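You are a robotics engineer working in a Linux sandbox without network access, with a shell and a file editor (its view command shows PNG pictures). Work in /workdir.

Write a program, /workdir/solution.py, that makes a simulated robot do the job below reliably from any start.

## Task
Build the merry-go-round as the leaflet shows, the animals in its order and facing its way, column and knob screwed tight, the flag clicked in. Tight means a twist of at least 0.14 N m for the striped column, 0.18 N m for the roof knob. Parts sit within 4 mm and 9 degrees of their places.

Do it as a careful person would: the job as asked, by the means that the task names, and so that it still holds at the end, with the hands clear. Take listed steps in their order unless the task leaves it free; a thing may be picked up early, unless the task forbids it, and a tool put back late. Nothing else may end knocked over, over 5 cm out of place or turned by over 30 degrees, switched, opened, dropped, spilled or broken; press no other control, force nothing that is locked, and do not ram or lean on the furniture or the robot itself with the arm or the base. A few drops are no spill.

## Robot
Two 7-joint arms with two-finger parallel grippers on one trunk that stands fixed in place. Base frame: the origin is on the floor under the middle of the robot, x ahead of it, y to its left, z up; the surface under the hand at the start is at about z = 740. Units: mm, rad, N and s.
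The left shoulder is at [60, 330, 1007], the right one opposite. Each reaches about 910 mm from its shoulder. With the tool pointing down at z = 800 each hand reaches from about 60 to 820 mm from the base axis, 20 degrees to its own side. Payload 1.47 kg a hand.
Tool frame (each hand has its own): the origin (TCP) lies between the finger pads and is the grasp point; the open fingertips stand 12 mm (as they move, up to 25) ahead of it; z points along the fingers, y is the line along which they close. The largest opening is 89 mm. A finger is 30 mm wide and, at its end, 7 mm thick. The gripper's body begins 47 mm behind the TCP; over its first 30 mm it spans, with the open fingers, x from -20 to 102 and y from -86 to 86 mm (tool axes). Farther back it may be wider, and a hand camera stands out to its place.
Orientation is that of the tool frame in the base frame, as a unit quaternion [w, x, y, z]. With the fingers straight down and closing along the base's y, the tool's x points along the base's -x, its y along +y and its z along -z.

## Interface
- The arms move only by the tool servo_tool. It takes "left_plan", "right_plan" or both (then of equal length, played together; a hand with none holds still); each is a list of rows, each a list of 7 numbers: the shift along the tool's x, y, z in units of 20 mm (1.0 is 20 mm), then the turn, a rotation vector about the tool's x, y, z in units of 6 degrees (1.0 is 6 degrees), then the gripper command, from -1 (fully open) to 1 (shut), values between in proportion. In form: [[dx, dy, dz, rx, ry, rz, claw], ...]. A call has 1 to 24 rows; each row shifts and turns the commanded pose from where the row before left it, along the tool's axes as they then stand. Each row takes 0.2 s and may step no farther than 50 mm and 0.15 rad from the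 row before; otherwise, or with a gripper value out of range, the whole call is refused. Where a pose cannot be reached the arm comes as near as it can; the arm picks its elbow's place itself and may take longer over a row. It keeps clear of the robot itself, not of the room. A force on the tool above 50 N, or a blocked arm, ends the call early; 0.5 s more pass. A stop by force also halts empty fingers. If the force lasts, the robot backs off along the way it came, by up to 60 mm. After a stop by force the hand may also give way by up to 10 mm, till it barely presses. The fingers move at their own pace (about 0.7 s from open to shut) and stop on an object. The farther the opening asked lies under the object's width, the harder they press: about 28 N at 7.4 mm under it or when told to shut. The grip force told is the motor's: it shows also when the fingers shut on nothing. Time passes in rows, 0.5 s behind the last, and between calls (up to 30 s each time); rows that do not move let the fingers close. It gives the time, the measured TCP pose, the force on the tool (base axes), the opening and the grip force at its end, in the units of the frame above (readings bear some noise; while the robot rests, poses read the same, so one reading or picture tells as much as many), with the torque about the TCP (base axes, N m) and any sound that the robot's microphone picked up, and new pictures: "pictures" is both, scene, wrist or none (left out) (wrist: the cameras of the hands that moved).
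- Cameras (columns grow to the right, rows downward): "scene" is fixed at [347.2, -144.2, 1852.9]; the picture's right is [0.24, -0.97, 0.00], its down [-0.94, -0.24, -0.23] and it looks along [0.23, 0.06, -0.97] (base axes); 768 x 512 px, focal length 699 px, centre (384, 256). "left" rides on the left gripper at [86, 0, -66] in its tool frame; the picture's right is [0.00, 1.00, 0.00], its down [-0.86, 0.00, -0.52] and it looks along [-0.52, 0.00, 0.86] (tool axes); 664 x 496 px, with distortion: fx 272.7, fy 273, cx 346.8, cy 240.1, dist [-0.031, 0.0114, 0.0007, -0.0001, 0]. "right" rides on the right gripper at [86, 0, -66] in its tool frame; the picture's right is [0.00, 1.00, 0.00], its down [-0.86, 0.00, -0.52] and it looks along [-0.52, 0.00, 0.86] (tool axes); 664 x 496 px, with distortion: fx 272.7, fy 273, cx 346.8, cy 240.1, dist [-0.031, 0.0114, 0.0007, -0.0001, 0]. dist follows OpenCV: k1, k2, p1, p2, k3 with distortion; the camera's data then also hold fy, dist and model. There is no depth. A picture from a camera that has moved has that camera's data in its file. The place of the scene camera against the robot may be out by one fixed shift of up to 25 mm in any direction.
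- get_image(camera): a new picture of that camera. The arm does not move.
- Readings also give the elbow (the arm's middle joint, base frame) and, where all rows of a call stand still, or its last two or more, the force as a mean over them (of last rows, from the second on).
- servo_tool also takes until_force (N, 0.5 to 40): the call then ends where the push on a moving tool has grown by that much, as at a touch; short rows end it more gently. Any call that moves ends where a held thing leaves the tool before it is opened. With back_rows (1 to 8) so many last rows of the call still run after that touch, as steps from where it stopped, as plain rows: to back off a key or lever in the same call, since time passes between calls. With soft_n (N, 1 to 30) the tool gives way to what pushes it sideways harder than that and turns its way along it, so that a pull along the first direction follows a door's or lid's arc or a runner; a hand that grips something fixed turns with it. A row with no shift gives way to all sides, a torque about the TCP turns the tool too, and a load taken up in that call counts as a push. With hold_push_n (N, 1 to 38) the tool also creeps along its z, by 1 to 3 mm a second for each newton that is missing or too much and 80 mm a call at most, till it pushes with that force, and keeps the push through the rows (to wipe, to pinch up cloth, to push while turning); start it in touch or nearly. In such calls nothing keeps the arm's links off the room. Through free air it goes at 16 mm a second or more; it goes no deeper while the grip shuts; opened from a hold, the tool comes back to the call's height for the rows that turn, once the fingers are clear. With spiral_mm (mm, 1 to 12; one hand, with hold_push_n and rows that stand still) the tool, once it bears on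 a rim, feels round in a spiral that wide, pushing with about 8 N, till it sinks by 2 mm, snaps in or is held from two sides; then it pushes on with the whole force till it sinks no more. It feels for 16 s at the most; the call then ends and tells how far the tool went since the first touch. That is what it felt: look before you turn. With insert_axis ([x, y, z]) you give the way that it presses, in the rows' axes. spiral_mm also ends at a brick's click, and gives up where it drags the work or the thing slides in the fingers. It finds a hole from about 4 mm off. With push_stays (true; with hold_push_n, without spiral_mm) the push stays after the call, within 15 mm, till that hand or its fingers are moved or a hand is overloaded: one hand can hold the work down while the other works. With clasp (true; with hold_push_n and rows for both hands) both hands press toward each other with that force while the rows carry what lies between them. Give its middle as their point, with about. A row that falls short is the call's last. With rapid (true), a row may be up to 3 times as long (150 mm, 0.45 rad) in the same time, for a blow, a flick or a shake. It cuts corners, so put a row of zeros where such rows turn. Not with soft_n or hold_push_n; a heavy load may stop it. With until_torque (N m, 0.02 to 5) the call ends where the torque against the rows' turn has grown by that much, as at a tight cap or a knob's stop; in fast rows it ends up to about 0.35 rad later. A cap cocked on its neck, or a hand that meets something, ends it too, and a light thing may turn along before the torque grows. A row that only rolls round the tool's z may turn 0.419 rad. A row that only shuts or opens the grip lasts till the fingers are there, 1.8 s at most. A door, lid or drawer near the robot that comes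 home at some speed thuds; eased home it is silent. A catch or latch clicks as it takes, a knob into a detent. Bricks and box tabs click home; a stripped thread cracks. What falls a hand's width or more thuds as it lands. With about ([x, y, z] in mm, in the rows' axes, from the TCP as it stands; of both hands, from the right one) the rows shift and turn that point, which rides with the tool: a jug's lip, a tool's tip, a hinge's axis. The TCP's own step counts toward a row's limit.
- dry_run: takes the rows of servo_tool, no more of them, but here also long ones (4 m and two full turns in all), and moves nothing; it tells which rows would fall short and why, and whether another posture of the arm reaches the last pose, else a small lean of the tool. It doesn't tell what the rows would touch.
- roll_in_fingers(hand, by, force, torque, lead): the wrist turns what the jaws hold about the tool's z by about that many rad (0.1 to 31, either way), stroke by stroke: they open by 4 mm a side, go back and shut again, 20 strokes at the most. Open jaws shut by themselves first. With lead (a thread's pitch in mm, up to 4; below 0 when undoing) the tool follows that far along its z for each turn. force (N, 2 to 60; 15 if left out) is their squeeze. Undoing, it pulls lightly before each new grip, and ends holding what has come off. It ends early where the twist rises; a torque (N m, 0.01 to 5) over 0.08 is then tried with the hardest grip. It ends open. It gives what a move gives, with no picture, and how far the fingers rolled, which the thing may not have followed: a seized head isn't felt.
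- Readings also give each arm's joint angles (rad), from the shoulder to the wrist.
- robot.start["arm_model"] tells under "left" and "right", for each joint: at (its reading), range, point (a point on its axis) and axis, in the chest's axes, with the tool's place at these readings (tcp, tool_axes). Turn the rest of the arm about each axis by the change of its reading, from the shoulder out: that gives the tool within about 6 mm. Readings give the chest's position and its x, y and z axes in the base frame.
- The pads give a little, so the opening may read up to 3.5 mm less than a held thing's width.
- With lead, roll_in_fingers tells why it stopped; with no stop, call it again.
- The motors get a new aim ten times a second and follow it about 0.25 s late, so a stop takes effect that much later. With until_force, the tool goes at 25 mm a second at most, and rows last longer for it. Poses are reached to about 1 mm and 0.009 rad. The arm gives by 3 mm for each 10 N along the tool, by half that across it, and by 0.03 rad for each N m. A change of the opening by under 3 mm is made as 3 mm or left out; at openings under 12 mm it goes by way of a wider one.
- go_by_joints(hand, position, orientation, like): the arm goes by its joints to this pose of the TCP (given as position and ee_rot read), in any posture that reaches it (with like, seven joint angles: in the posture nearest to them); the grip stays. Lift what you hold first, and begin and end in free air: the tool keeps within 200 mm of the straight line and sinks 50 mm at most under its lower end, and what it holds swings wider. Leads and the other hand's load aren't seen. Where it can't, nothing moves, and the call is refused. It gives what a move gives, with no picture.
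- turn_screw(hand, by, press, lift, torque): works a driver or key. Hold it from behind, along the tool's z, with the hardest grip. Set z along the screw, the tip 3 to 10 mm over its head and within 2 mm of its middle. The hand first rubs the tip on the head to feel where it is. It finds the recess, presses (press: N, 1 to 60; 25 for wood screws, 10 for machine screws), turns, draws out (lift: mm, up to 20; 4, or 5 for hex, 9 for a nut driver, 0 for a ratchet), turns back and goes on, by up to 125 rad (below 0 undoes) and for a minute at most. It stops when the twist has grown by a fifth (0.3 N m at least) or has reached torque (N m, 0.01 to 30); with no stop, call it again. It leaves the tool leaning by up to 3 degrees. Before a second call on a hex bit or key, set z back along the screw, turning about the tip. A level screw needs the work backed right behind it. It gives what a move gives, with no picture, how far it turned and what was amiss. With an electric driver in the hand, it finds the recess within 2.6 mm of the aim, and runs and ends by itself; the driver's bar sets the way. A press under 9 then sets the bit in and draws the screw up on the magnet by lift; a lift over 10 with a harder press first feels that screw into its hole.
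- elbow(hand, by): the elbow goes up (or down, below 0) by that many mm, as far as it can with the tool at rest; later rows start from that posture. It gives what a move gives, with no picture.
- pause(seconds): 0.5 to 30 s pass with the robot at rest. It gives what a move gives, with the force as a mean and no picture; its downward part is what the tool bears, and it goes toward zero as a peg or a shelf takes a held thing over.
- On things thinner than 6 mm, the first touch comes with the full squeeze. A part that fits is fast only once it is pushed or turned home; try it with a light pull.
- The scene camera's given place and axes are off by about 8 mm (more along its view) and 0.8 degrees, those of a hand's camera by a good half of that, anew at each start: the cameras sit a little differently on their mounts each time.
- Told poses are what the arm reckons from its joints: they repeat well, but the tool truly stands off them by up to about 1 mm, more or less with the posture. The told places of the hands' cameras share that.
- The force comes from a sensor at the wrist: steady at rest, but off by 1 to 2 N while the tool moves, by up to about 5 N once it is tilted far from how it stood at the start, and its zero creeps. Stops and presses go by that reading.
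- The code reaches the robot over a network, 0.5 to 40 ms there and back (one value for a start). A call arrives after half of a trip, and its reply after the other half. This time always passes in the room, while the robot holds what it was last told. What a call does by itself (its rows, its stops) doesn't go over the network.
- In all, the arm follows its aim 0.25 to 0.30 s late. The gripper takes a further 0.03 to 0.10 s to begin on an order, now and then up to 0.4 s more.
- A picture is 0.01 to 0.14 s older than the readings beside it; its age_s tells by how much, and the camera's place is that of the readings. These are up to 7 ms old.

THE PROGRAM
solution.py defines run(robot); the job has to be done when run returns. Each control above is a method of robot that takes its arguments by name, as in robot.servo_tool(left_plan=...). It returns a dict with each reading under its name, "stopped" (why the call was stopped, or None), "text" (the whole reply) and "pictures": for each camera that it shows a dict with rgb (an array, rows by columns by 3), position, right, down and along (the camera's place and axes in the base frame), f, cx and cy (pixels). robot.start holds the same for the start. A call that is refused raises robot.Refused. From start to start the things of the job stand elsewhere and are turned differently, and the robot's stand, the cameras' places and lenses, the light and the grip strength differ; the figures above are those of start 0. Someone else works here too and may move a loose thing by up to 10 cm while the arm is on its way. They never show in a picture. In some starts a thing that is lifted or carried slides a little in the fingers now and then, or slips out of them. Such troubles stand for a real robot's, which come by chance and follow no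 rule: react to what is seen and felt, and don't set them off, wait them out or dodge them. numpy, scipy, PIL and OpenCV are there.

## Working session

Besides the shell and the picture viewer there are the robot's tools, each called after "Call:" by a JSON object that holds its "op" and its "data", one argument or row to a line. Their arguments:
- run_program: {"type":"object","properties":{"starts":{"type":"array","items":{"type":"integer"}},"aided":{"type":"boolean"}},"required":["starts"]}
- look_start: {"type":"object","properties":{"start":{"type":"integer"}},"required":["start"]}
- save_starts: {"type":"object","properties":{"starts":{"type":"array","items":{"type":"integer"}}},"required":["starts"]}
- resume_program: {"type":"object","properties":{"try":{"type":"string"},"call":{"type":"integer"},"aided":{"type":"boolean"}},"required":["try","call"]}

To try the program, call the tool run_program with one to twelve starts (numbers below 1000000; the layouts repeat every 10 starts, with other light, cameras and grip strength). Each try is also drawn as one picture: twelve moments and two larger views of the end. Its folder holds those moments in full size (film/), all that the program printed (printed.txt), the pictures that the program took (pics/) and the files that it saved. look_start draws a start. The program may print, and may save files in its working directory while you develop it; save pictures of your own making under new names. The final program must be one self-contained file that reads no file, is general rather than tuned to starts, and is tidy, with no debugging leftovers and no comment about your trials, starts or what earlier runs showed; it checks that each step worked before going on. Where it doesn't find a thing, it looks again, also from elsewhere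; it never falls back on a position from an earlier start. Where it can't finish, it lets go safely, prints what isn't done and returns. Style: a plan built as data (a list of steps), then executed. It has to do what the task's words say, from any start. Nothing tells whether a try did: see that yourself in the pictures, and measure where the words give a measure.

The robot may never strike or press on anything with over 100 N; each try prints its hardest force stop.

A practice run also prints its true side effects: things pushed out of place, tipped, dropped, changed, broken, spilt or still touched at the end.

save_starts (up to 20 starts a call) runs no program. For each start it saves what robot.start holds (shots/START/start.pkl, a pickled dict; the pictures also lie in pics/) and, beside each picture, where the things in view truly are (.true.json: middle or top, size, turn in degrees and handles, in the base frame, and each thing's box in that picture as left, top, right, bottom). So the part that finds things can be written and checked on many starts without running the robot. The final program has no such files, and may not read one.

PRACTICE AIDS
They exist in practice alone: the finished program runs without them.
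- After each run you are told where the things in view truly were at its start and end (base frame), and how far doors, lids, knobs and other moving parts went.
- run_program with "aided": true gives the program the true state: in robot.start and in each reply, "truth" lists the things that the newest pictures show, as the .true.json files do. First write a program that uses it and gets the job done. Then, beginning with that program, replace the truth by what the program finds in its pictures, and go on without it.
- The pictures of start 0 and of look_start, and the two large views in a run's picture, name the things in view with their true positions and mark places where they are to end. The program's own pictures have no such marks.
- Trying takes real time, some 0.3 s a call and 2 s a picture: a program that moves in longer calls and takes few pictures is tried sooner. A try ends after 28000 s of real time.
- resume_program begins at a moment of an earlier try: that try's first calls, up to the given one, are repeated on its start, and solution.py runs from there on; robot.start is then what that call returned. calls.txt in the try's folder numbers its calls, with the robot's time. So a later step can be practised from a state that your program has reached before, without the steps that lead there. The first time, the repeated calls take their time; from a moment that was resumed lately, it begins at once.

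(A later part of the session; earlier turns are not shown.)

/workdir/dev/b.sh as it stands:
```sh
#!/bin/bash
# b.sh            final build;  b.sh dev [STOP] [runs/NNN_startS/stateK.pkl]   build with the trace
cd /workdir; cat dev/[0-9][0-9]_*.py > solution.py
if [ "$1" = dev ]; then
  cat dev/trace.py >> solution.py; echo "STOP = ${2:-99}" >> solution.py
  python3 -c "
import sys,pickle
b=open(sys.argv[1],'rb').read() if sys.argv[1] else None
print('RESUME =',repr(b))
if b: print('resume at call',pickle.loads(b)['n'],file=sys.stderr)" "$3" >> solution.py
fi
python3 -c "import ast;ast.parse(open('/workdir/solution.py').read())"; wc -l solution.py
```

```bash
cd /workdir && cat dev/60_find.py dev/65_space.py dev/70_table.py dev/75_choose.py
```

```text
# ---------------------------------------------------------------------------------------------------- finding

SEEN = 0.5                  # the score from which a part counts as seen where it is expected ...
FOUND = 0.62                # ... and where it is not
TABLE_AREA = np.array([(230, -760), (960, 690)])


def spots(view, part, height, others):
    """Where the middle of the part may be, judged by the patches of its colour."""
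    mask = ((view.tint(part.kind.colours[:1]) > 0.5) * view.open).astype(np.uint8)
    size = 2 * round(view.scale(np.r_[view.eye[:2, 3], TABLE_Z]) * {'roof': 22, 'column': 7, 'flag': 10}.get(part.name, 1))
    mask = cv2.morphologyEx(mask, cv2.MORPH_CLOSE, cv2.getStructuringElement(cv2.MORPH_ELLIPSE, (size + 1, size + 1)))
    found = []
    for contour in cv2.findContours(mask, cv2.RETR_EXTERNAL, cv2.CHAIN_APPROX_NONE)[0]:
        if len(contour) < 14:
            continue
        pixel, sides, _ = cv2.minAreaRect(contour)
        point = view.at_height(pixel, height)
        if point is None or (point[:2] < TABLE_AREA[0]).any() or (point[:2] > TABLE_AREA[1]).any():
            continue
        length = max(sides) / view.scale(point)
        taken = any(other is not part and other.pose is not None
                    and (hidden(other.shape, other.pose, view.eye[:3, 3], point[None])[0]
                         or norm(other.middle - point) < 22) for other in others)
        if 0.6 * part.extents[1] < length < 1.45 * part.extents[2] + 8 and not taken:
            found.append(point)
    return found


def nearest_views(views, point, count):
    views = [view for view in views if view.shows(point[None])[0]]
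    return sorted(views, key=lambda view: norm(view.eye[:3, 3] - point))[:count]


def settle(views, part, T, others, span):
    """The best pose on the table near T, and its score."""
    T = search(views, part, T, others, span)[0]
    T = refine(views, part, on_table(T, 0.015 if part.kind.lift else 0.002), others)
    return search(views, part, T, others)


def evidence(views, part, T, others, score):
    """The score as weighed by the length of the edges in sight, so that no pose wins by hiding its misfits."""
    sets = [Edges(view, part, T, others, 140) for view in views]
    return (score - 0.25) * sum(edges.stride * edges.weights.sum() for edges in sets) ** 0.7


def locate(views, part, T, others, span):
    """Like settle, whichever way the part is turned."""
    def best(T, yaws, span):
        tries = [search(views[:2], part, part.moved(T, apply(T, part.heart), yaw), (), span) for yaw in yaws]
        return [T for T, score in sorted(tries, key=lambda result: -result[1]) if score > 0.5 * SEEN]

    yaws = part.yaws(T)
    rough = best(T, yaws, span)[:3]
    if len(yaws) > 1:
        rough = [(best(T, yaws[1] * np.linspace(-0.4, 0.4, 5), 3) or [T])[0] for T in rough]
    return max((settle(views, part, T, others, 3) for T in rough), default=(T, 0.0),
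               key=lambda result: evidence(views, part, result[0], others, result[1]))


def find(views, part, stances, others, count=1):
    """Poses (the best first) at which the pictures show such a part, in one of the stances but anywhere."""
    results = []
    for stance in stances:
        places = []
        for view in views:
            for point in spots(view, part, apply(stance, part.heart)[2], others):
                if all(norm(point - place) > 14 for place in places):
                    places.append(point)
        results += [locate(nearest_views(views, place, 3), part, part.moved(stance, place), others,
                           6 + 0.14 * part.shape.radius) for place in places]
    chosen = []
    for T, score in sorted(results, key=lambda result: -result[1]):
        if score > FOUND and all(norm(apply(T, part.heart) - apply(other, part.heart)) > 25 for other in chosen):
            chosen.append(T)
    return chosen[:count]


def sight(views, part):
    """Where each picture, taken by itself, shows a big part; the poses have the camera's error in them."""
    rest, found = part.resting(Z), []
    for view in views:
        for point in spots(view, part, apply(rest, part.heart)[2], ()):
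            tries = [search([view], part, part.moved(rest, point, yaw), (), 25) for yaw in part.yaws(rest)]
            T = max(tries, key=lambda result: result[1])[0]
            T = refine([view], part, Guess(T, pose(T[:3, 3]), (15, 15, 15, 0.01, 0.01, 0.3)), (), (5, 3.5, 2.5, 1.5))
            if Edges(view, part, T, ()).share > 0.7 and search([view], part, T, ())[1] > SEEN:
                found.append((view, part, T))
    middle = np.median([T[:2, 3] for _, _, T in found] or [(0, 0)], axis=0)
    return [(view, part, T) for view, _, T in found if norm(T[:2, 3] - middle) < 25]


def find_leaflet(views, leaflet):
    """The pose at which the leaflet, standing behind the parts, covers most of the white and least of the rest."""
    sheet = leaflet.shape.cloud[:45 * 32].reshape(45, 32, 3)[::4, ::4].reshape(-1, 3)
    best, steps = np.array([800.0, 0.0, 0.0]), np.array([30.0, 40.0, 0.1])
    for counts in ((5, 10, 5), (3, 3, 3), (3, 3, 3)):
        grid = best + steps * np.array(list(itertools.product(*(range(-k, k + 1) for k in counts))))
        points = np.array([apply(pose((x, y, TABLE_Z), rot(Z * yaw)), sheet) for x, y, yaw in grid])
        scores = 0
        for view in views:
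            white, pixels = cv2.blur(view.tint(('white',)), (9, 9)), view.project(points)
            scores = scores + (view.shows(points) * (sample(white, pixels.clip(-9, 3e3)) - 0.4)).sum(1)
        best, steps = grid[np.argmax(scores)], steps / 3
    return settle(views, leaflet, pose((*best[:2], TABLE_Z), rot(Z * best[2])), (), 24)


def find_holder(views, holder, poles, others):
    """The holder has one more place than there are poles, at either end of their row."""
    feet = np.array([pole.pose[:3, 3] for pole in poles])
    along = np.linalg.svd(feet - feet.mean(0))[2][0]
    tries = [holder.moved(holder.resting(Z), feet.mean(0) + side * along * POLE_PITCH / 2, heading(along))
             for side in (1, -1)]
    near = nearest_views(views, feet.mean(0), 4)
    return max((search(near, holder, T, others, 2) for T in tries), key=lambda result: result[1])


# ---------------------------------------------------------------------------------------------------- keeping clear

AMPLE = 30.0                # more room than this makes no difference
TIGHT = 4.5                 # less room than this will not do; the fingertips, best known, count 4 mm more than they have
ALLOWANCE = np.where(np.arange(len(hand_boxes(0))) < 4, 4.0, 0.0)


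def crowding(room):
    """The cost of having only so much room."""
    return math.inf if room < TIGHT else 8 / room - 8 / AMPLE


class Space:
    """The things that a hand, its arm and its load have to keep clear of."""

    def __init__(self, clouds):
        self.points = np.vstack(clouds)
        self.tree = cKDTree(self.points)

    def hand_room(self, T, gap):
        if (lowest(T, gap) + ALLOWANCE).min() < TABLE_Z + TIGHT + 0.5:
            return 0.0
        boxes, points = hand_boxes(gap), apply(inv(T), self.points)
        points = points[((points > boxes[:, 0].min(0) - AMPLE) & (points < boxes[:, 1].max(0) + AMPLE)).all(1)]
        return min(AMPLE, (box_distances(boxes, points) + ALLOWANCE).min(initial=AMPLE))

    def part_room(self, part, T):
        return min(AMPLE, self.tree.query(apply(T, part.shape.cloud), distance_upper_bound=AMPLE)[0].min())

    def arm_room(self, arm, q):
        """For the forearm and the wrist, taken as a chain of balls."""
        elbow, wrist, flange = arm.joints.forward(np.array(q))[1][:, [3, 5, 6]].transpose(1, 0, 2)
        balls = np.vstack([wrist + share * (end - wrist) for end in (elbow, flange) for share in (0, 0.25, 0.5, 0.75)])
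        return min(AMPLE, self.tree.query(balls, distance_upper_bound=100)[0].min() - 60, balls[:, 2].min() - TABLE_Z - 60)

    def room(self, arm, poses, q=None):
        """The least room that the arm, as it is now and with what it holds, has at these poses."""
        rooms = [self.arm_room(arm, arm.joints.solve(poses)[0] if q is None else q)]
        for T in poses:
            rooms += [self.hand_room(T, gap) for gap in {round(arm.gap), round(arm.gap if arm.load else arm.opening)}]
            if arm.load:
                rooms += [self.part_room(arm.load, T @ arm.hold) + 4, underside(arm, T) - TABLE_Z + 4]
        return min(rooms)


def underside(arm, T):
    """The height of the lowest point of the hand and its load."""
    load = apply(T @ arm.hold, arm.load.shape.corners)[:, 2].min() if arm.load else math.inf
    return min(lowest(T, arm.gap).min(), load)


def routes(arm, goal, space):
    """Ways to the goal with room to spare: straight if it is near, else up, across and down."""
    start, now = arm.aim, arm.read('joint angles')
    needs = [min(15, space.room(arm, [T]) - 1.5) for T in (start, goal)]
    distance, angle = apart(start, goal)
    if distance < 200 and angle < 0.5 and space.room(arm, line(start, goal, 12)) > min(needs):
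        yield line(start, goal)

    def above(T, floor, need):
        for pull in (0, 60, -60, 130, -130):
            inward = level(heading(arm.joints.shoulder - T[:3, 3]))
            via = shifted(T, Z * max(0, floor - underside(arm, T)) + pull * inward)
            (q,), (strain,) = arm.joints.solve([via])
            if strain < 6 and space.room(arm, line(T, via, 15)) > need:
                return via, q
        return None

    for floor in (885, 950, 1010, 1070):
        ends = above(start, floor, needs[0]), above(goal, floor, needs[1])
        if None in ends:
            continue
        (A, qa), (B, qb) = ends
        qa[6] = now[6] + wrap(qa[6] - now[6])
        across = arm.joints.sweep(A, B, qa, qb)
        if (space.room(arm, across, np.linspace(qa, qb, len(across))) > min(20, space.room(arm, [A, B]) - 1.5)
                and min(underside(arm, T) for T in across) > 865):
            yield line(start, A) + [A] + across + [B] + line(B, goal)


# ---------------------------------------------------------------------------------------------------- the table

NUDGE = 150.0               # how far from where it was a part is looked for first


class Table:
    """What is known of the things on the table, kept up to date from pictures."""

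    def __init__(self, names):
        self.parts = [Part(name) for name in names]

    def __getitem__(self, name):
        return next(part for part in self.parts if part.name == name)

    def all(self, name, built):
        return [part for part in self.parts if part.name == name and part.built == built]

    @property
    def toy(self):
        return [part for part in self.parts if part.built]

    @property
    def riders(self):
        """The parts that turn with the platform."""
        return [part for part in self.toy if part.name == 'platform' or part.slot is not None]

    @property
    def missing(self):
        return [part for part in self.parts if part.pose is None]

    def clouds(self, *without):
        return [apply(part.pose, part.shape.cloud) for part in self.parts if part.pose is not None and part not in without]

    def hole(self, slot):
        """The frame of one of the platform's holes in the platform's own; its x points outward."""
        return pose(level(slot * math.pi / 2) * HOLE_RADIUS, rot(Z * slot * math.pi / 2))

    def carry(self, parts, change):
        for part in parts:
            part.pose = change @ part.pose

    def spin(self, angle):
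        self.carry(self.riders, turned(np.eye(4), Z * angle, self['platform'].pose[:3, 3]))

    def discover(self, views):
        """Looks in the pictures for the parts whose places are not known."""
        for name in dict.fromkeys(part.name for part in self.missing if part.name not in ('leaflet', 'holder')):
            wanted = [part for part in self.missing if part.name == name]
            first = wanted[0]
            stances = [first.resting(up) for up in (*first.kind.rests, *(first.kind.falls if first.fallen else ()))]
            for part, T in zip(wanted, find(views, first, stances, self.parts, len(wanted))):
                part.pose = T
        poles, holder = self.all('pole', built=False), self['holder']
        if holder.pose is None and all(pole.pose is not None for pole in poles):
            holder.pose = find_holder(views, holder, poles, self.parts)[0]
            for pole in poles:
                pole.pose = pose(pole.pose[:3, 3], holder.pose[:3, :3])

    def relocate(self, view, part):
        """Measures a loose part anew, wherever in the picture it is; forgets its place if it is not there."""
        T, score = locate([view], part, part.pose, self.parts, 9)
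        if score < FOUND + 0.08:
            for other in find([view], part, [part.pose], self.parts, 3):
                if apart(other, part.pose)[0] < NUDGE and search([view], part, other, self.parts)[1] > score + 0.05:
                    T, score = other, 1.0
        part.pose = T if score > SEEN else None

    def review(self, view, *but):
        """Follows up the loose parts that are no longer where the picture should show them."""
        for part in self.parts:
            if part.pose is None or part.built or part in but or part.name in ('leaflet', 'holder'):
                continue
            plain_sight = view.scale(part.middle) > 0.55 and Edges(view, part, part.pose, self.parts).share > 0.8
            if plain_sight and search([view], part, part.pose, self.parts, 4)[1] < SEEN:
                self.relocate(view, part)

    def track_toy(self, view, ignore=0.0):
        """Measures where the toy stands and how its platform is turned; shifts of less than `ignore` are left out."""
        broad = [part for part in self.toy if part.name in ('base', 'platform', 'roof')]
        anchor = broad[-1] if broad[-1].name != 'roof' or view.eye[2, 3] > broad[-1].pose[2, 3] + 40 else broad[-2]
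        before, others = anchor.pose, [part for part in self.parts if part not in self.riders or anchor.name != 'platform']
        T, score = locate([view], anchor, before, others, 10)
        if score < SEEN:
            found = find([view], anchor, [before], [part for part in self.parts if not part.built])
            if not found:
                return False
            T = found[0]
        if apart(before, T)[0] > ignore:
            self.carry(self.toy, pose(np.r_[T[:2, 3] - before[:2, 3], 0]))
            if anchor.name == 'platform':
                self.spin(wrap(heading(T[:, 0]) - heading(before[:, 0]), SQUARE))
                T = refine([view], anchor, on_table(anchor.pose), self.parts, (2, 1.5))
                self.carry(self.toy, pose(np.r_[T[:2, 3] - anchor.pose[:2, 3], 0]))
                self.spin(wrap(heading(T[:, 0]) - heading(anchor.pose[:, 0])))
        return True

    def track_upright(self, view, part):
        """Measures how a pole leans, or else the toy's place by this part; tells how well the picture bears that out."""
        lean, play = (0.025, 0.3) if part.name == 'pole' else (0.002, 1.5)
        guess = Guess(part.pose, part.pose @ pose(Z * 8), (play, play, 0.4, lean, lean, 0.015))
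        T = refine([view], part, guess, self.parts, (5, 3.5, 2.5, 1.5))
        score = search([view], part, T, self.parts, present=True)[1]
        if score > SEEN and part.name == 'pole':
            part.pose = T
        elif score > SEEN and part.slot is None and Edges(view, part, T, self.parts).share > 0.6:
            self.carry(self.toy, pose(np.r_[(apply(T, part.heart) - part.middle)[:2], 0]))
        return score

    def track_load(self, view):
        """Measures how the part sits in the hand; tells how far it has slid."""
        arm, part = view.arm, view.arm.load
        frame, believed = view.tool @ pose(apply(arm.hold, arm.grip.point)), view.tool @ arm.hold
        axes = view.tool[:3, [0, 2]].T
        tries = [search([view], part, turned(believed, view.tool[:3, 1] * rad(angle), frame[:3, 3]), (), 8, axes, True)
                 for angle in range(-20, 21, 4)]
        start = max(tries, key=lambda result: result[1])[0]
        fits = [refine([view], part, Guess(T, frame, (loose, 0.3, loose, 0.004, 0.03 * loose, 0.01)), ())
                for T, loose in ((believed, 0.7), (start, 4))]
        near, far = (search([view], part, T, (), present=True)[1] for T in fits)
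        part.pose = fits[far > near + 0.03]
        arm.hold = inv(view.tool) @ part.pose
        return apart(believed, part.pose)


# ---------------------------------------------------------------------------------------------------- choosing a grip

HOVER = 85.0                # how far back from its grip the hand stops to look
RELEASE = 8.0               # by how much the fingers open to let go
CLEAR = 24.0                # how high over its entry a part is lined up


@dataclass
class Site:
    """Where a part is to be put: its pose in the frame of the part that takes it, or on the table if there is none."""
    host: Part
    seat: np.ndarray
    travel: float = 0.0
    slot: int = None
    spin: int = 0               # the quarter turns of the platform that bring the right hole or pole here

    @property
    def pose(self):
        return self.seat if self.host is None else self.host.pose @ self.seat


@dataclass
class Choice:
    cost: float = math.inf
    arm: Arm = None
    part: Part = None
    grip: Grip = None
    site: Site = None


class Ways:
    """Short straight moves of an open hand, each from a first to a last pose, and what they cost an arm."""

    def __init__(self, arm, space, moves):
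        self.arm, self.space, self.moves = arm, space, moves
        q, strain = arm.joints.solve([T for first, last, _ in moves for T in (first, last)] or [arm.home])
        self.q, self.costs = q[1::2], {}
        self.strains = np.maximum(strain[:-1:2], strain[1::2]) + np.where(np.abs(q[:-1:2] - q[1::2])[:, 6] > 2, np.inf, 0)

    def cost(self, k):
        if k not in self.costs:
            first, last, gap = self.moves[k]
            poses = [last, backed(last, 20), backed(last, 45), *(blend(last, first, share) for share in (0.3, 0.6, 1))]
            room = self.space.arm_room(self.arm, self.q[k:k + 1])
            for T in poses:
                room = min(room, self.space.hand_room(T, gap)) if room >= TIGHT else room
            self.costs[k] = self.strains[k] + crowding(room)
        return self.costs[k]


def grips_on(parts, final):
    """The pairs of a part and a grip that the table leaves room for."""
    takes = [(part, grip.over_table(part.pose)) for part in parts for grip in part.kind.grips if grip.final or not final]
    return [(part, grip) for part, grip in takes if grip]


def choose(arms, space, takes, sites, failures):
    """The arm, the part, the grip and the site that go together with the least strain and the most room."""
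    best = Choice()
    for arm in arms:
        picks = Ways(arm, space, [(backed(part.pose @ grip.pick, HOVER), part.pose @ grip.pick, grip.opening)
                                  for part, grip in takes])
        usable = list(dict.fromkeys(grip for k, (_, grip) in enumerate(takes) if picks.strains[k] < math.inf))
        places = Ways(arm, space, [(shifted(site.pose @ grip.tool, Z * (site.travel + CLEAR)), site.pose @ grip.tool,
                                    grip.width + RELEASE) for grip in usable for site in sites])
        options = []
        for k, (part, grip) in enumerate(takes):
            if picks.strains[k] < math.inf:
                extra = grip.cost + 3 * failures.count((arm, grip.name)) + max(0, -arm.outward * part.middle[1] - 60) / 100
                first = usable.index(grip) * len(sites)
                options += [(extra + 2 * abs(site.spin) ** 0.5, k, first + n, site) for n, site in enumerate(sites)]
        for extra, k, n, site in sorted(options, key=lambda o: o[0] + picks.strains[o[1]] + places.strains[o[2]]):
            if extra + picks.strains[k] + places.strains[n] >= best.cost - 0.1:
                break
            if extra + picks.cost(k) < best.cost and extra + picks.cost(k) + places.cost(n) < best.cost:
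                best = Choice(extra + picks.cost(k) + places.cost(n), arm, *takes[k], site)
    return best
```

```bash
cd /workdir && cat dev/trace.py; cat tmp/e.py tmp/w.py tmp/h.py; ls runs | tail -20
```

```text
# ---- development trace (not part of the final program)
import pickle, time, traceback
np.set_printoptions(suppress=True, linewidth=200, precision=1)
DEV = dict(depth=0, n=0, truth={}, t0=time.process_time(), pics=0)
TRUE_NAMES = {'merry-go-round base': 'base', 'round platform': 'platform', 'square pole': 'pole', 'striped roof': 'roof', 'striped column': 'column', 'roof knob': 'knob', 'peg flag': 'flag'}
def log(*a):
    with open('log.txt', 'a') as f: print(f"{DEV['n']:4d}" + ' ' * DEV['depth'], *a, file=f)
def extra(l): return ' | '.join(x.split('; the commanded pose')[0][:170] for x in l['text'].split('\n') if not x.startswith(('left_', 'right_', 'chest', 'time', 'pictures', 'truth')) and 'joints allow' not in x)
def brief(v):
    if isinstance(v, Arm): return v.side[0].upper()
    if isinstance(v, Part): return v.name
    if isinstance(v, Step): return v.part
    if isinstance(v, Grip): return str(v.name)
    if isinstance(v, Site): return f'site({v.host and v.host.name},{v.slot},{v.spin})'
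    if isinstance(v, Choice): return f'{v.cost:.1f} {brief(v.arm)} {brief(v.grip)} {brief(v.site)}'
    if isinstance(v, View): return 'v%d' % v.number
    if isinstance(v, np.ndarray) and v.shape == (4, 4): return f'{v[:3, 3].round().astype(int)}z{(v[:3, 2] * 10).round().astype(int)}x{(v[:3, 0] * 10).round().astype(int)}'
    if isinstance(v, float): return f'{v:.2f}'
    if isinstance(v, tuple) and len(v) < 4: return '(' + ','.join(map(brief, v)) + ')'
    if isinstance(v, list): return f'[{len(v)}]'
    return str(v)[:60]
def off(part):
    ts = [t for t in DEV['truth'].get(part.name, [])]
    if part.pose is None or not ts: return ''
    c = apply(part.pose, part.shape.corners); mid = apply(part.pose, part.shape.middle)
    t = min(ts, key=lambda t: norm(np.array(t['centre']) - mid))
    return f"{part.name} off {mid - t['centre']} yaw {np.degrees(wrap(heading(part.pose[:, 0]) - rad(t['yaw']), part.kind.period or 1e-9)):.0f} tilt {t['tilt']}/{np.degrees(math.acos(min(1, part.pose[2, 2]))):.1f}"
def traced(cls, name, after=None, quiet=False):
    f = getattr(cls, name)
    def g(self, *a, **k):
        if not quiet: log(name, *map(brief, a))
        DEV['depth'] += 1
        try:
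            r = f(self, *a, **k)
        except Trouble as e:
            if not hasattr(e, 'told'): e.told = 1; log('!!', type(e).__name__, e)
            raise
        finally:
            DEV['depth'] -= 1
        if quiet: log(name, *map(brief, a), '->', brief(r), after(self, *a) if after else '')
        return r
    setattr(cls, name, g)
for _n in 'calibrate_camera inspect pick line_up enter lower screw move_nearer spin click screw_column park_ recover confirm approach_'.split():
    if hasattr(Builder, _n): traced(Builder, _n)
traced(Builder, 'best', quiet=True); traced(Builder, 'lookout', quiet=True); traced(Builder, 'starts_thread', quiet=True)
traced(Table, 'relocate', lambda s, v, p: off(p), True); traced(Table, 'track_upright', lambda s, v, p: off(p), True)
traced(Table, 'track_load', lambda s, v: off(v.arm.load), True); traced(Table, 'track_toy', lambda s, v: off(s['platform'] if s['platform'].built else s['base']), True)
traced(Table, 'discover', lambda s, *a: [p.name for p in s.missing], True)
_travel = Builder.travel
def travel(self, arm, goal):
    try: _travel(self, arm, goal)
    except Trouble as e: log('travel failed', brief(arm), brief(arm.aim), brief(goal), arm.read('joint angles'), e); raise
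Builder.travel = travel
_look = Arm.look
def look(self):
    v = _look(self); v.number = DEV['n']; DEV['pics'] += 1
    pickle.dump(dict(DEV['picture'][self.side], tool=self.tool, gap=self.gap, side=self.side, truth=DEV['raw'], mount=self.mount, gain=self.gain, load=self.load and (self.load.name, self.hold, vars(self.grip)), parts=[(p.name, p.pose, p.built, p.slot) for p in DEV['builder'].table.parts]), open(f'v{v.number}.pkl', 'wb'))
    return v
Arm.look = look
class Spy:
    def __init__(s, robot): s.robot = robot; s.start = robot.start; s.Refused = robot.Refused
    def __getattr__(s, name):
        def call(**k):
            DEV['n'] += 1; r = getattr(s.robot, name)(**k)
            if name == 'get_image':
                DEV['picture'], DEV['raw'] = r['pictures'], r.get('truth'); DEV['truth'] = {}
                for t in r.get('truth') or []: DEV['truth'].setdefault(TRUE_NAMES.get(t['name'], t['name'].replace('wooden ', '')), []).append(t)
            elif name == 'dry_run':
                if 'fall short' in r['text']: log('dry', r['text'][:200].replace('\n', ' '))
            else:
                side = k.get('hand') or ('left' if 'left_plan' in k else 'right'); e = extra(r).replace('the force on the tool changed by as much as was asked', 'touch')
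                if e or name != 'servo_tool' or 'hold_push_n' in k: log(name[:5], side[0], np.array(r[side + '_position']), 'F', np.array(r[side + '_contact_force']), 'gap', r[side + '_finger_gap'], e)
            DEV['time'] = r.get('time', DEV.get('time'))
            return r
        return call
_carry_out = Builder.carry_out
def carry_out(self, step):
    number = [k for k, s in enumerate(PLAN) if s is step][0]
    if number < DEV.get('skip', 0): return True
    state = dict(step=number, parts=[(p.pose, p.built, p.slot) for p in self.table.parts], arms=[(a.mount, a.gain, a.opening) for a in self.arms], n=DEV['n'])
    pickle.dump(state, open(f'state{number}.pkl', 'wb'))
    log(f"== step {number} {step.part} t={DEV.get('time')} cpu={time.process_time() - DEV['t0']:.0f} pics={DEV['pics']}")
    if number >= STOP: raise SystemExit
    return _carry_out(self, step)
Builder.carry_out = carry_out
_survey = Builder.survey
def survey(self):
    DEV['builder'] = self
    if RESUME:
        state = pickle.loads(RESUME); DEV['skip'], DEV['n'] = state['step'], state['n']
        for p, v in zip(self.table.parts, state['parts']): p.pose, p.built, p.slot = v
        for a, v in zip(self.arms, state['arms']): a.mount, a.gain, a.opening = v
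        return
    _survey(self)
    for a in self.arms: log('mount', a.mount[:3, 3], np.degrees(rotvec(a.mount)))
Builder.survey = survey
_run = run
def run(robot):
    try: _run(Spy(robot))
    except SystemExit: pass
    except Exception: log(traceback.format_exc()); print(traceback.format_exc()[-300:])
    log(f"== end t={DEV.get('time')} cpu={time.process_time() - DEV['t0']:.0f} pics={DEV['pics']}")
def sub(f,a,b):
    import glob
    p=glob.glob('/workdir/dev/'+f+'*')[0]; s=open(p).read(); assert s.count(a)>=1,(f,a); open(p,'w').write(s.replace(a,b))
def cut(f,a,b,new):
    import glob
    p=glob.glob('/workdir/dev/'+f+'*')[0]; s=open(p).read(); i=s.index(a); j=s.index(b,i+1) if b else len(s); open(p,'w').write(s[:i]+new+s[j:])
# w.py RUN n1 n2 ... : overlay believed parts (before that picture was used) on saved views
import os; os.environ['UPTO']='89'
exec(open('/workdir/tmp/d.py').read())
def restore(f):
    p=pickle.load(open(f,'rb')); a=FakeArm(p['side']); a.mount=p['mount']; a.gain=p['gain']; v=load(f,{p['side']:a})
    tab=Table([q[0] for q in p['parts']])
    for part,q in zip(tab.parts,p['parts']): part.pose,part.built,part.slot=q[1:]
    if p['load']:
        a.hold=p['load'][1]; a.grip=Grip(**p['load'][2]); a.load=min([q for q in tab.parts if q.name==p['load'][0] and q.pose is not None],key=lambda q:norm(q.pose[:3,3]-(v.tool@a.hold)[:3,3]))
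    return v,tab
def draw(v,tab,k=1.0,box=(0,0,664,400)):
    im=np.clip(v.rgb[...,::-1],0,255).astype(np.uint8)[box[1]:box[3],box[0]:box[2]]; im=cv2.resize(im,None,fx=k,fy=k,interpolation=cv2.INTER_CUBIC)
    for p in tab.parts:
        if p.pose is not None and apply(inv(v.eye),p.middle)[2]>20:
            for u in ((Edges(v,p,p.pose,tab.parts).pixels-box[:2]+.5)*k-.5).round().astype(int): cv2.circle(im,tuple(u.tolist()),0,(255,255,0),-1)
    cv2.putText(im,v.name,(3,12),0,0.45,(0,255,255)); return im
if __name__=='__main__':
    d=glob.glob(f'/workdir/runs/{sys.argv[1]}*')[0]; ims=[]
    for a in sys.argv[2:]:
        n,*o=a.split(':'); v,tab=restore(f'{d}/v{n}.pkl')
        if o: b=tuple(map(int,o[0].split(','))); ims.append(draw(v,tab,min(664/(b[2]-b[0]),400/(b[3]-b[1])),b))
        else: ims.append(draw(v,tab))
    tile(ims,min(2,len(ims)))
exec(open('/workdir/tmp/w.py').read().rsplit("if __name__",1)[0])
def V(run,n): return restore(glob.glob(f'/workdir/runs/{run}*/v{n}.pkl')[0])
def true(v,name,near=None):
    ts=[tpose(t) for t in v.truth if tname(t)==name]
    return min(ts,key=lambda T:norm(T[:3,3]-near[:3,3])) if near is not None else ts[0]
022_start2
023_start2
024_start2
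025_start2
026_start20
026_start21
026_start22
026_start23
026_start24
026_start25
026_start26
026_start27
026_start28
026_start29
027_start3
028_start3
029_start3
029_start4
029_start7
029_start9
```

```bash
cd /workdir && dev/b.sh dev 8
```

```text
1873 solution.py
```

Call:
{"op": "run_program", "data": {
  "starts": [3,4,7,9],
  "aided": true
}}

```text
start 3: the program ran to its end; ended at 858 s after 432 calls; force stops 0; side effects: none; picture: runs/030_start3/film.png
truly, at the start (base frame, mm): merry-go-round base middle [588.0, -67.0, 783.0], turned -87.0 degrees; bearing ring middle [631.0, -487.0, 744.0], turned 123.0 degrees; round platform middle [558.0, 169.0, 756.0], turned 88.0 degrees; square pole middle [735.0, 260.0, 805.0], turned -90.0 degrees; wooden pony middle [368.0, 246.0, 773.0], turned -116.0 degrees; square pole middle [735.0, 205.0, 805.0], turned -90.0 degrees; wooden elephant middle [333.0, 335.0, 770.0], turned -3.0 degrees; square pole middle [735.0, 150.0, 805.0], turned -90.0 degrees; wooden rabbit middle [797.0, 339.0, 774.0], turned -94.0 degrees; square pole middle [735.0, 95.0, 805.0], turned -90.0 degrees; wooden lion middle [603.0, 361.0, 768.0], turned -39.0 degrees; striped roof middle [596.0, -323.0, 763.0], turned -87.0 degrees; crown ring middle [589.0, -580.0, 744.0], turned 97.0 degrees; striped column middle [442.0, -221.0, 756.0], turned -83.0 degrees; roof knob middle [759.0, -222.0, 753.0], turned 41.0 degrees; peg flag middle [433.0, -76.0, 745.0], turned -55.0 degrees
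truly, at the end (base frame, mm): merry-go-round base middle [588.0, -67.0, 783.0], turned -87.0 degrees; round platform middle [588.0, -67.0, 796.0], turned 73.0 degrees; square pole middle [471.0, -9.0, 748.0], turned 175.0 degrees; wooden pony middle [368.0, 246.0, 773.0], turned -116.0 degrees; square pole middle [525.0, -47.0, 840.0], turned -107.0 degrees; wooden elephant middle [333.0, 335.0, 770.0], turned -3.0 degrees; square pole middle [569.0, -130.0, 840.0], turned -108.0 degrees; wooden rabbit middle [797.0, 339.0, 774.0], turned -94.0 degrees; square pole middle [608.0, -3.0, 840.0], turned 163.0 degrees; wooden lion middle [603.0, 361.0, 768.0], turned -39.0 degrees; striped roof middle [596.0, -323.0, 763.0], turned -87.0 degrees; crown ring middle [589.0, -580.0, 744.0], turned 97.0 degrees; striped column middle [588.0, -67.0, 891.0], turned 166.0 degrees; roof knob middle [759.0, -222.0, 753.0], turned 41.0 degrees; peg flag middle [433.0, -76.0, 745.0], turned -55.0 degrees
pole: the pole is not in its place
pole: the pole cannot be picked up
pole: the pole cannot be picked up
pole: the pole cannot be picked up
pole: the pole cannot be picked up

start 4: the program ran to its end; ended at 1182 s after 754 calls; force stops 0; side effects: none; picture: runs/030_start4/film.png
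truly, at the start (base frame, mm): merry-go-round base middle [554.0, -33.0, 783.0], turned -85.0 degrees; bearing ring middle [523.0, -451.0, 744.0], turned 54.0 degrees; round platform middle [579.0, 196.0, 756.0], turned 2.0 degrees; square pole middle [741.0, 353.0, 805.0], turned -95.0 degrees; wooden pony middle [474.0, 394.0, 773.0], turned -57.0 degrees; square pole middle [736.0, 299.0, 805.0], turned -95.0 degrees; wooden elephant middle [403.0, 268.0, 770.0], turned 116.0 degrees; square pole middle [732.0, 244.0, 805.0], turned -95.0 degrees; wooden rabbit middle [380.0, 416.0, 774.0], turned -67.0 degrees; square pole middle [727.0, 189.0, 805.0], turned -95.0 degrees; wooden lion middle [623.0, 472.0, 768.0], turned -136.0 degrees; striped roof middle [516.0, -269.0, 763.0], turned -85.0 degrees; crown ring middle [644.0, -510.0, 744.0], turned -20.0 degrees; striped column middle [695.0, -129.0, 756.0], turned -89.0 degrees; roof knob middle [712.0, -341.0, 753.0], turned -92.0 degrees; peg flag middle [742.0, -212.0, 745.0], turned 108.0 degrees
truly, at the end (base frame, mm): merry-go-round base middle [551.0, -29.0, 783.0], turned -89.0 degrees; round platform middle [550.0, -28.0, 796.0], turned -41.0 degrees; square pole middle [599.0, -72.0, 840.0], turned -131.0 degrees; wooden pony middle [474.0, 394.0, 773.0], turned -57.0 degrees; square pole middle [501.0, 15.0, 840.0], turned -131.0 degrees; wooden elephant middle [403.0, 268.0, 770.0], turned 116.0 degrees; square pole middle [507.0, -78.0, 840.0], turned -41.0 degrees; wooden rabbit middle [380.0, 416.0, 774.0], turned -67.0 degrees; square pole middle [594.0, 21.0, 840.0], turned -131.0 degrees; wooden lion middle [623.0, 472.0, 768.0], turned -136.0 degrees; striped roof middle [516.0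, -269.0, 763.0], turned -85.0 degrees; crown ring middle [644.0, -510.0, 744.0], turned -20.0 degrees; striped column middle [551.0, -29.0, 891.0], turned -124.0 degrees; roof knob middle [712.0, -341.0, 753.0], turned -92.0 degrees; peg flag middle [742.0, -212.0, 745.0], turned 108.0 degrees
platform: the platform does not go in
pony: the pony cannot be picked up
pony: the pony cannot be picked up
pony: the pony cannot be picked up
pony: the pony cannot be picked up

start 7: the program ran to its end; ended at 3317 s after 1922 calls; force stops 0; side effects: none; picture: runs/030_start7/film.png
truly, at the start (base frame, mm): merry-go-round base middle [623.0, -166.0, 783.0], turned -98.0 degrees; bearing ring middle [714.0, -581.0, 744.0], turned 17.0 degrees; round platform middle [482.0, 76.0, 756.0], turned 171.0 degrees; square pole middle [746.0, 219.0, 805.0], turned -98.0 degrees; wooden pony middle [824.0, 214.0, 773.0], turned 69.0 degrees; square pole middle [738.0, 164.0, 805.0], turned -98.0 degrees; wooden elephant middle [637.0, 323.0, 770.0], turned -20.0 degrees; square pole middle [731.0, 110.0, 805.0], turned -98.0 degrees; wooden rabbit middle [486.0, 386.0, 774.0], turned -135.0 degrees; square pole middle [723.0, 55.0, 805.0], turned -98.0 degrees; wooden lion middle [405.0, 242.0, 768.0], turned -119.0 degrees; striped roof middle [424.0, -479.0, 763.0], turned 169.0 degrees; crown ring middle [830.0, -412.0, 744.0], turned -84.0 degrees; striped column middle [638.0, -449.0, 756.0], turned -94.0 degrees; roof knob middle [401.0, -231.0, 753.0], turned 14.0 degrees; peg flag middle [673.0, 160.0, 745.0], turned 123.0 degrees
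truly, at the end (base frame, mm): merry-go-round base middle [573.0, -243.0, 783.0], turned -109.0 degrees; round platform middle [573.0, -243.0, 797.0], turned 134.0 degrees; square pole middle [530.0, -192.0, 840.0], turned -136.0 degrees; wooden pony middle [824.0, 214.0, 773.0], turned 69.0 degrees; square pole middle [643.0, 206.0, 748.0], turned -49.0 degrees; wooden elephant middle [637.0, 323.0, 770.0], turned -20.0 degrees; square pole middle [663.0, -97.0, 838.0], turned -136.0 degrees; wooden rabbit middle [486.0, 386.0, 774.0], turned -135.0 degrees; square pole middle [518.0, -303.0, 806.0], turned -61.0 degrees; wooden lion middle [405.0, 242.0, 768.0], turned -119.0 degrees; striped roof middle [424.0, -479.0, 763.0], turned 169.0 degrees; crown ring middle [830.0, -412.0, 744.0], turned -84.0 degrees; striped column middle [573.0, -243.0, 891.0], turned -149.0 degrees; roof knob middle [401.0, -231.0, 753.0], turned 14.0 degrees; peg flag middle [669.0, 156.0, 745.0], turned 125.0 degrees
pole: the toy is not where it was
pole: the pole cannot be picked up
pole: the pole cannot be picked up
pole: the pole cannot be picked up

start 9: the program ran to its end; ended at 879 s after 476 calls; force stops 0; side effects: none; picture: runs/030_start9/film.png
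truly, at the start (base frame, mm): merry-go-round base middle [530.0, 76.0, 783.0], turned -71.0 degrees; bearing ring middle [748.0, -104.0, 744.0], turned 43.0 degrees; round platform middle [448.0, 370.0, 756.0], turned -98.0 degrees; square pole middle [765.0, 415.0, 805.0], turned -91.0 degrees; wooden pony middle [816.0, 547.0, 773.0], turned -159.0 degrees; square pole middle [764.0, 360.0, 805.0], turned -91.0 degrees; wooden elephant middle [667.0, 456.0, 770.0], turned 7.0 degrees; square pole middle [763.0, 305.0, 805.0], turned -91.0 degrees; wooden rabbit middle [514.0, 581.0, 774.0], turned 19.0 degrees; square pole middle [762.0, 250.0, 805.0], turned -91.0 degrees; wooden lion middle [398.0, 548.0, 768.0], turned 61.0 degrees; striped roof middle [539.0, -305.0, 763.0], turned -78.0 degrees; crown ring middle [742.0, -423.0, 744.0], turned -91.0 degrees; striped column middle [730.0, 70.0, 756.0], turned -110.0 degrees; roof knob middle [531.0, -114.0, 753.0], turned -163.0 degrees; peg flag middle [650.0, 321.0, 745.0], turned 158.0 degrees
truly, at the end (base frame, mm): merry-go-round base middle [530.0, 76.0, 783.0], turned -72.0 degrees; round platform middle [530.0, 76.0, 796.0], turned -149.0 degrees; square pole middle [587.0, 110.0, 840.0], turned -149.0 degrees; wooden pony middle [587.0, 110.0, 842.0], turned 119.0 degrees; square pole middle [496.0, 133.0, 840.0], turned -149.0 degrees; wooden elephant middle [667.0, 456.0, 770.0], turned 7.0 degrees; square pole middle [564.0, 20.0, 840.0], turned -59.0 degrees; wooden rabbit middle [514.0, 581.0, 774.0], turned 19.0 degrees; square pole middle [473.0, 43.0, 840.0], turned -59.0 degrees; wooden lion middle [398.0, 548.0, 768.0], turned 61.0 degrees; striped roof middle [539.0, -305.0,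 763.0], turned -78.0 degrees; crown ring middle [742.0, -423.0, 744.0], turned -91.0 degrees; striped column middle [530.0, 76.0, 891.0], turned 121.0 degrees; roof knob middle [531.0, -114.0, 753.0], turned -163.0 degrees; peg flag middle [650.0, 321.0, 745.0], turned 158.0 degrees; pole holder middle [761.0, 306.0, 751.0], turned -89.0 degrees
```

```bash
cd /workdir; grep -E '==|!!|Error|failed' runs/030_start3/log.txt | cut -c1-200; echo; sed -n '/== step 2/,$p' runs/030_start3/log.txt | cut -c1-220 | head -150
```

```text
  73 == step 0 bearing ring t=135.8 cpu=40 pics=20
  98 == step 1 platform t=202.6 cpu=47 pics=26
 127 == step 2 column t=249.4 cpu=52 pics=33
 170 == step 3 pole t=431.4 cpu=58 pics=41
 206  !! Trouble the pole jams on its way down
 223  !! Trouble the pole is not in its place
 311 == step 4 pole t=666.5 cpu=97 pics=67
 338 == step 5 pole t=704.1 cpu=101 pics=74
 384 == step 6 pole t=770.5 cpu=104 pics=80
 387  !! Moved the pole has been moved
 432 == end t=857.6 cpu=119 pics=91

 127 == step 2 column t=249.4 cpu=52 pics=33
 127 best [28] [18] -> 1.0 R (32, 180, 75, 0, 0) site(base,None,0) 
 127 pick R column (32, 180, 75, 0, 0)
 135  relocate v135 column -> None column off [0.4 0.2 0.1] yaw -0 tilt 90/90.0
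 137  relocate v137 column -> None column off [ 0.3  1.1 -0.3] yaw -0 tilt 90/90.0
 141 line_up R site(base,None,0)
 142  track_load v142 -> (0.51,0.01) column off [-0.3  1.2 -0.1] yaw -0 tilt 90/89.4
 142  lookout v142 site(base,None,0) -> [461 -18 877]z[10  0 -3]x[ 3  0 10] 
 146  track_load v146 -> (0.33,0.01) column off [ 0.6  0.3 -0.5] yaw -0 tilt 1/0.7
 146  track_toy v146 -> True platform off [1.1 0.6 0.5] yaw -0 tilt 0/0.1
 146  track_upright v146 base -> 0.83 base off [1.1 0.6 0.4] yaw 0 tilt 0/0.1
 149  track_load v149 -> (0.28,0.00) column off [ 1.1  0.  -1.2] yaw -0 tilt 0/0.1
 149 enter R site(base,None,0) column
 152 lower R site(base,None,0)
 155 screw_column column
 155  best [18] [1] -> 1.3 R (32, 200, 0, 0, 0) site(None,None,0) 
 159  track_toy v159 -> True platform off [-0.1  0.5  0.5] yaw -0 tilt 0/0.1
 159  track_upright v159 column -> 0.74 column off [0.5 0.8 0.7] yaw -0 tilt 0/0.1
 161  track_toy v161 -> True platform off [-0.2  0.2  0.5] yaw -0 tilt 0/0.1
 161  track_upright v161 column -> 0.71 column off [0.2 0.4 0.7] yaw -0 tilt 0/0.1
 164  servo r [588.3 -67.  926.1] F [ 0.3 -0.3  0.8] gap 45.6 stopped in row 12 (right hand): touch
 165  screw R column column
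 166   roll_ r [587.4 -66.1 925.6] F [ 0.5 -0.1  0. ] gap 47.5 fingers rolled: 18.85 | strokes: 7
 167   roll_ r [587.9 -66.2 925.3] F [ 0.1 -0.1  0.3] gap 47.5 fingers rolled: 6.318 | strokes: 5 | stopped: the twist at the wrist rose to the torque asked for
 169 confirm R column
 170  track_upright v170 column -> 0.69 column off [0.3 0.6 0.7] yaw -0 tilt 0/0.1
 170 == step 3 pole t=431.4 cpu=58 pics=41
 170 best [144] [16] -> 1.1 L (10, 90, 25, 0, 0) site(platform,2,0) 
 170 pick L pole (10, 90, 25, 0, 0)
 175  go_by r [ 380.1 -400.5 1099.9] F [ 0.1 -0.1  0.2] gap 88.3 
 179  relocate v179 pole -> None pole off [-0.1 -0.  -0.6] yaw -2 tilt 0/0.2
 181  relocate v181 pole -> None pole off [ 0.2  0.1 -0.5] yaw -0 tilt 0/0.1
 185 line_up L site(platform,2,0)
 186  track_load v186 -> (0.31,0.00) pole off [-0.2  0.2 -0.8] yaw -0 tilt 0/0.1
 186  lookout v186 site(platform,2,0) -> [455 -20 868]z[ 4 -1 -9]x[ 9 -3  4] 
 189  track_load v189 -> (10.92,0.12) pole off [-0.6  0.6 -7.9] yaw -0 tilt 0/7.3
 189  track_toy v189 -> True platform off [-0.2  0.3  0.5] yaw -0 tilt 0/0.1
 189  track_upright v189 platform -> 0.88 platform off [-0.2  0.3  0.5] yaw -0 tilt 0/0.1
 192  track_load v192 -> (3.68,0.11) pole off [ 2.5 -0.4 -8.6] yaw -0 tilt 7/6.1
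 192 enter L site(platform,2,0) pole
 195 lower L site(platform,2,0)
 196  servo l [505.3 -37.8 903.1] F [0.3 0.2 1.4] gap 10.0 stopped in row 5 (left hand): touch
 198  servo l [505.3 -38.4 903.2] F [0.6 0.4 1.2] gap 10.0 stopped in row 6 (left hand): touch
 200  servo l [505.5 -37.5 903.3] F [0.3 0.2 1.3] gap 10.0 stopped in row 6 (left hand): touch
 202  servo l [505.6 -38.1 903.3] F [0.3 0.2 1.1] gap 10.0 stopped in row 4 (left hand): touch
 204  servo l [505.7 -38.4 903.2] F [0.1 0.4 1.4] gap 10.0 stopped in row 5 (left hand): touch
 206  !! Trouble the pole jams on its way down
 206 line_up L site(platform,2,0)
 207  track_load v207 -> (10.05,0.03) pole off [  3.9  -1.1 -19.2] yaw -0 tilt 13/1.9
 207  lookout v207 site(platform,2,0) -> [460 -22 919]z[ 6 -2 -8]x[ 8 -3  6] 
 210  track_load v210 -> (0.26,0.00) pole off [  2.8  -0.4 -18.5] yaw -1 tilt 11/0.6
 210  track_toy v210 -> True platform off [-0.4  0.1  0.5] yaw 0 tilt 0/0.1
 210  track_upright v210 platform -> 0.90 platform off [-0.4  0.1  0.5] yaw 0 tilt 0/0.1
 213  track_load v213 -> (0.35,0.00) pole off [  2.5  -0.  -18.6] yaw -1 tilt 11/0.6
 213 enter L site(platform,2,0) pole
 216 lower L site(platform,2,0)
 218 servo l [507.6 -37.  908.2] F [0.3 0.5 0.1] gap 18.1 heard: thud
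 219 confirm L pole
 220  track_upright v220 pole -> 0.20 pole off [ 54.8 -34.7  91.2] yaw -16 tilt 93/0.1
 220  inspect L pole
 223   track_toy v223 -> True platform off [-0.2  0.2  0.5] yaw 0 tilt 0/0.1
 223   track_upright v223 pole -> 0.32 pole off [ 55.  -34.7  91.2] yaw -16 tilt 93/0.1
 223  !! Trouble the pole is not in its place
 223 recover the pole is not in its place
 242 discover [5] -> None ['pony', 'pole']
 247 go_by r [ 380.1 -400.7 1100.8] F [-0.3 -0.3  0.3] gap 88.3 
 263 discover [5] -> None []
 263 best [144] [16] -> 1.1 L (10, 90, 25, 0, 0) site(platform,2,0) 
 263 pick L pole (10, 90, 25, 0, 0)
 266  relocate v266 pole -> None pole off [-0.2  0.  -0.6] yaw 1 tilt 0/0.3
 268  relocate v268 pole -> None pole off [-0.3  0.2 -0.6] yaw 0 tilt 0/0.2
 272 line_up L site(platform,2,0)
 273  track_load v273 -> (0.36,0.00) pole off [-0.2  0.2 -0.6] yaw 0 tilt 0/0.1
 273  lookout v273 site(platform,2,0) -> [456 -18 869]z[ 4 -1 -9]x[ 8 -3  4] 
 276  track_load v276 -> (6.91,0.12) pole off [ 0.5 -0.6 -1. ] yaw 0 tilt 0/7.5
 276  track_toy v276 -> True platform off [-0.3 -0.1  0.5] yaw 0 tilt 0/0.1
 276  track_upright v276 platform -> 0.87 platform off [-0.4 -0.1  0.5] yaw 0 tilt 0/0.1
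 279  track_load v279 -> (1.15,0.01) pole off [ 0.9 -0.3 -1. ] yaw -0 tilt 7/0.6
 279 enter L site(platform,2,0) pole
 282  servo l [513.8 -40.2 904.3] F [0.2 0.5 1.5] gap 10.0 stopped in row 11 (left hand): touch
 286  servo l [512.6 -41.  904.5] F [0.1 0.4 1.3] gap 10.0 stopped in row 10 (left hand): touch
 290  servo l [514.6 -41.7 904.5] F [0.1 0.4 1.2] gap 10.0 stopped in row 12 (left hand): touch
 294  servo l [515.6 -40.4 904.6] F [-0.1  0.7  1.5] gap 10.0 stopped in row 11 (left hand): touch
 298  servo l [515.2 -39.3 904.7] F [-0.2  0.4  1.5] gap 10.0 stopped in row 11 (left hand): touch
 302  servo l [512.3 -38.1 902. ] F [-0.9  0.3 -0.1] gap 10.0 stopped in row 12 (left hand): touch
 306  servo l [511.7 -40.  901.4] F [0.1 0.9 0.3] gap 10.0 stopped in row 12 (left hand): touch
 306 lower L site(platform,2,0)
 310 confirm L pole
 311  track_upright v311 pole -> 0.68 pole off [ 0.3  0.4 -0.8] yaw -1 tilt 1/0.7
 311 == step 4 pole t=666.5 cpu=97 pics=67
 311 best [108] [16] -> 1.3 L (10, 90, 25, 0, 0) site(platform,1,0) 
 311 pick L pole (10, 90, 25, 0, 0)
 314  relocate v314 pole -> None pole off [-0.   0.  -0.4] yaw -10 tilt 0/0.5
 316  relocate v316 pole -> None pole off [-0.2  0.1 -0.3] yaw 0 tilt 0/0.3
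 320 line_up L site(platform,1,0)
 321  track_load v321 -> (0.25,0.00) pole off [ 0.2 -0.3 -0.3] yaw -1 tilt 1/0.3
 321  lookout v321 site(platform,1,0) -> [637  65 868]z[-1 -4 -9]x[-3 -8  4] 
 325  track_load v325 -> (8.64,0.07) pole off [0.5 0.9 6.8] yaw -1 tilt 0/4.3
 325  track_toy v325 -> True platform off [-0.2  0.2  0.5] yaw 0 tilt 0/0.1
 325  track_upright v325 platform -> 0.89 platform off [-0.2  0.2  0.5] yaw 0 tilt 0/0.1
 328  track_load v328 -> (8.01,0.07) pole off [-0.4 -0.1  0.2] yaw -1 tilt 4/3.6
 331  track_load v331 -> (0.39,0.00) pole off [-0.5  0.2  0.5] yaw -1 tilt 1/0.6
 331 enter L site(platform,1,0) pole
 334 lower L site(platform,1,0)
 337 confirm L pole
 338  track_upright v338 pole -> 0.73 pole off [-0.3  0.4 -0.7] yaw 0 tilt 0/0.1
 338 == step 5 pole t=704.1 cpu=101 pics=74
 338 best [72] [16] -> 1.4 L (10, 90, 25, 0, 0) site(platform,3,0) 
 338 pick L pole (10, 90, 25, 0, 0)
 342  relocate v342 pole -> None pole off [-0.6  0.2 -0.6] yaw 1 tilt 0/0.1
 344  relocate v344 pole -> None pole off [ 0.2  0.2 -0.6] yaw -0 tilt 0/0.0
 348 line_up L site(platform,3,0)
 349  track_load v349 -> (0.46,0.00) pole off [-0.4 -0.1 -1.2] yaw -0 tilt 0/0.2
 349  lookout v349 site(platform,3,0) -> [ 508 -155  895]z[ 4 -1 -9]x[ 9 -3  4] 
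 353  track_load v353 -> (0.73,0.01) pole off [-0.2  0.2 -0.8] yaw -1 tilt 0/0.4
 353  track_toy v353 -> True platform off [-0.2 -0.1  0.5] yaw -1 tilt 0/0.1
 353  track_upright v353 platform -> 0.88 platform off [-0.3 -0.2  0.5] yaw -1 tilt 0/0.1
 356  track_load v356 -> (0.74,0.01) pole off [-0.4  0.4 -1.1] yaw -0 tilt 1/0.4
 356 enter L site(platform,3,0) pole
 367  servo l [ 562.6 -129.2  903.8] F [0.1 0.7 1.2] gap 10.0 stopped in row 12 (left hand): touch
 371 lower L site(platform,3,0)
 375  servo l [ 564.4 -128.5  902.8] F [0.2 0.  1.8] gap 10.0 stopped in row 6 (left hand): touch
 378  servo l [ 563.4 -127.8  900.4] F [0.1 0.7 0.2] gap 10.0 stopped in row 6 (left hand): touch
 383 confirm L pole
 384  track_upright v384 pole -> 0.69 pole off [-1.8  0.2 -1. ] yaw -1 tilt 0/1.7
 384 == step 6 pole t=770.5 cpu=104 pics=80
 384 best [36] [16] -> 2.6 L (10, 0, 25, 0, 0) site(platform,0,0) 
 384 pick L pole (10, 0, 25, 0, 0)
 387  relocate v387 pole -> None 
 387  !! Moved the pole has been moved
 407 discover [5] -> None ['pole']
 412 go_by r [ 380.  -400.1 1099.9] F [ 0.6 -0.1  0.1] gap 88.3 
 428 discover [5] -> None []
 428 best [0] [16] -> inf None None None 
 428 move_nearer pole pole inf
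 428  best [0] [1] -> inf None None None 
 428  best [0] [1] -> inf None None None 
 428  best [0] [1] -> inf None None None 
 428  best [0] [1] -> inf None None None 
 428  best [0] [1] -> inf None None None 
 428  best [0] [1] -> inf None None None 
 428  best [0] [1] -> inf None None None 
 428  best [0] [1] -> inf None None None 
 428  best [0] [1] -> inf None None None 
 428  best [0] [1] -> inf None None None 
 428  best [0] [1] -> inf None None None 
 428  best [0] [1] -> inf None None None 
 428  best [0] [1] -> inf None None None 
 428  best [0] [1] -> inf None None None 
 428  best [0] [1] -> inf None None None 
```

```bash
cd /workdir && export OMP_NUM_THREADS=1 && python3 tmp/w.py 030_start3 186:200,100,500,400 189:200,100,500,400 192:200,100,500,400 325:200,100,500,400
```

```text
(no output)
```

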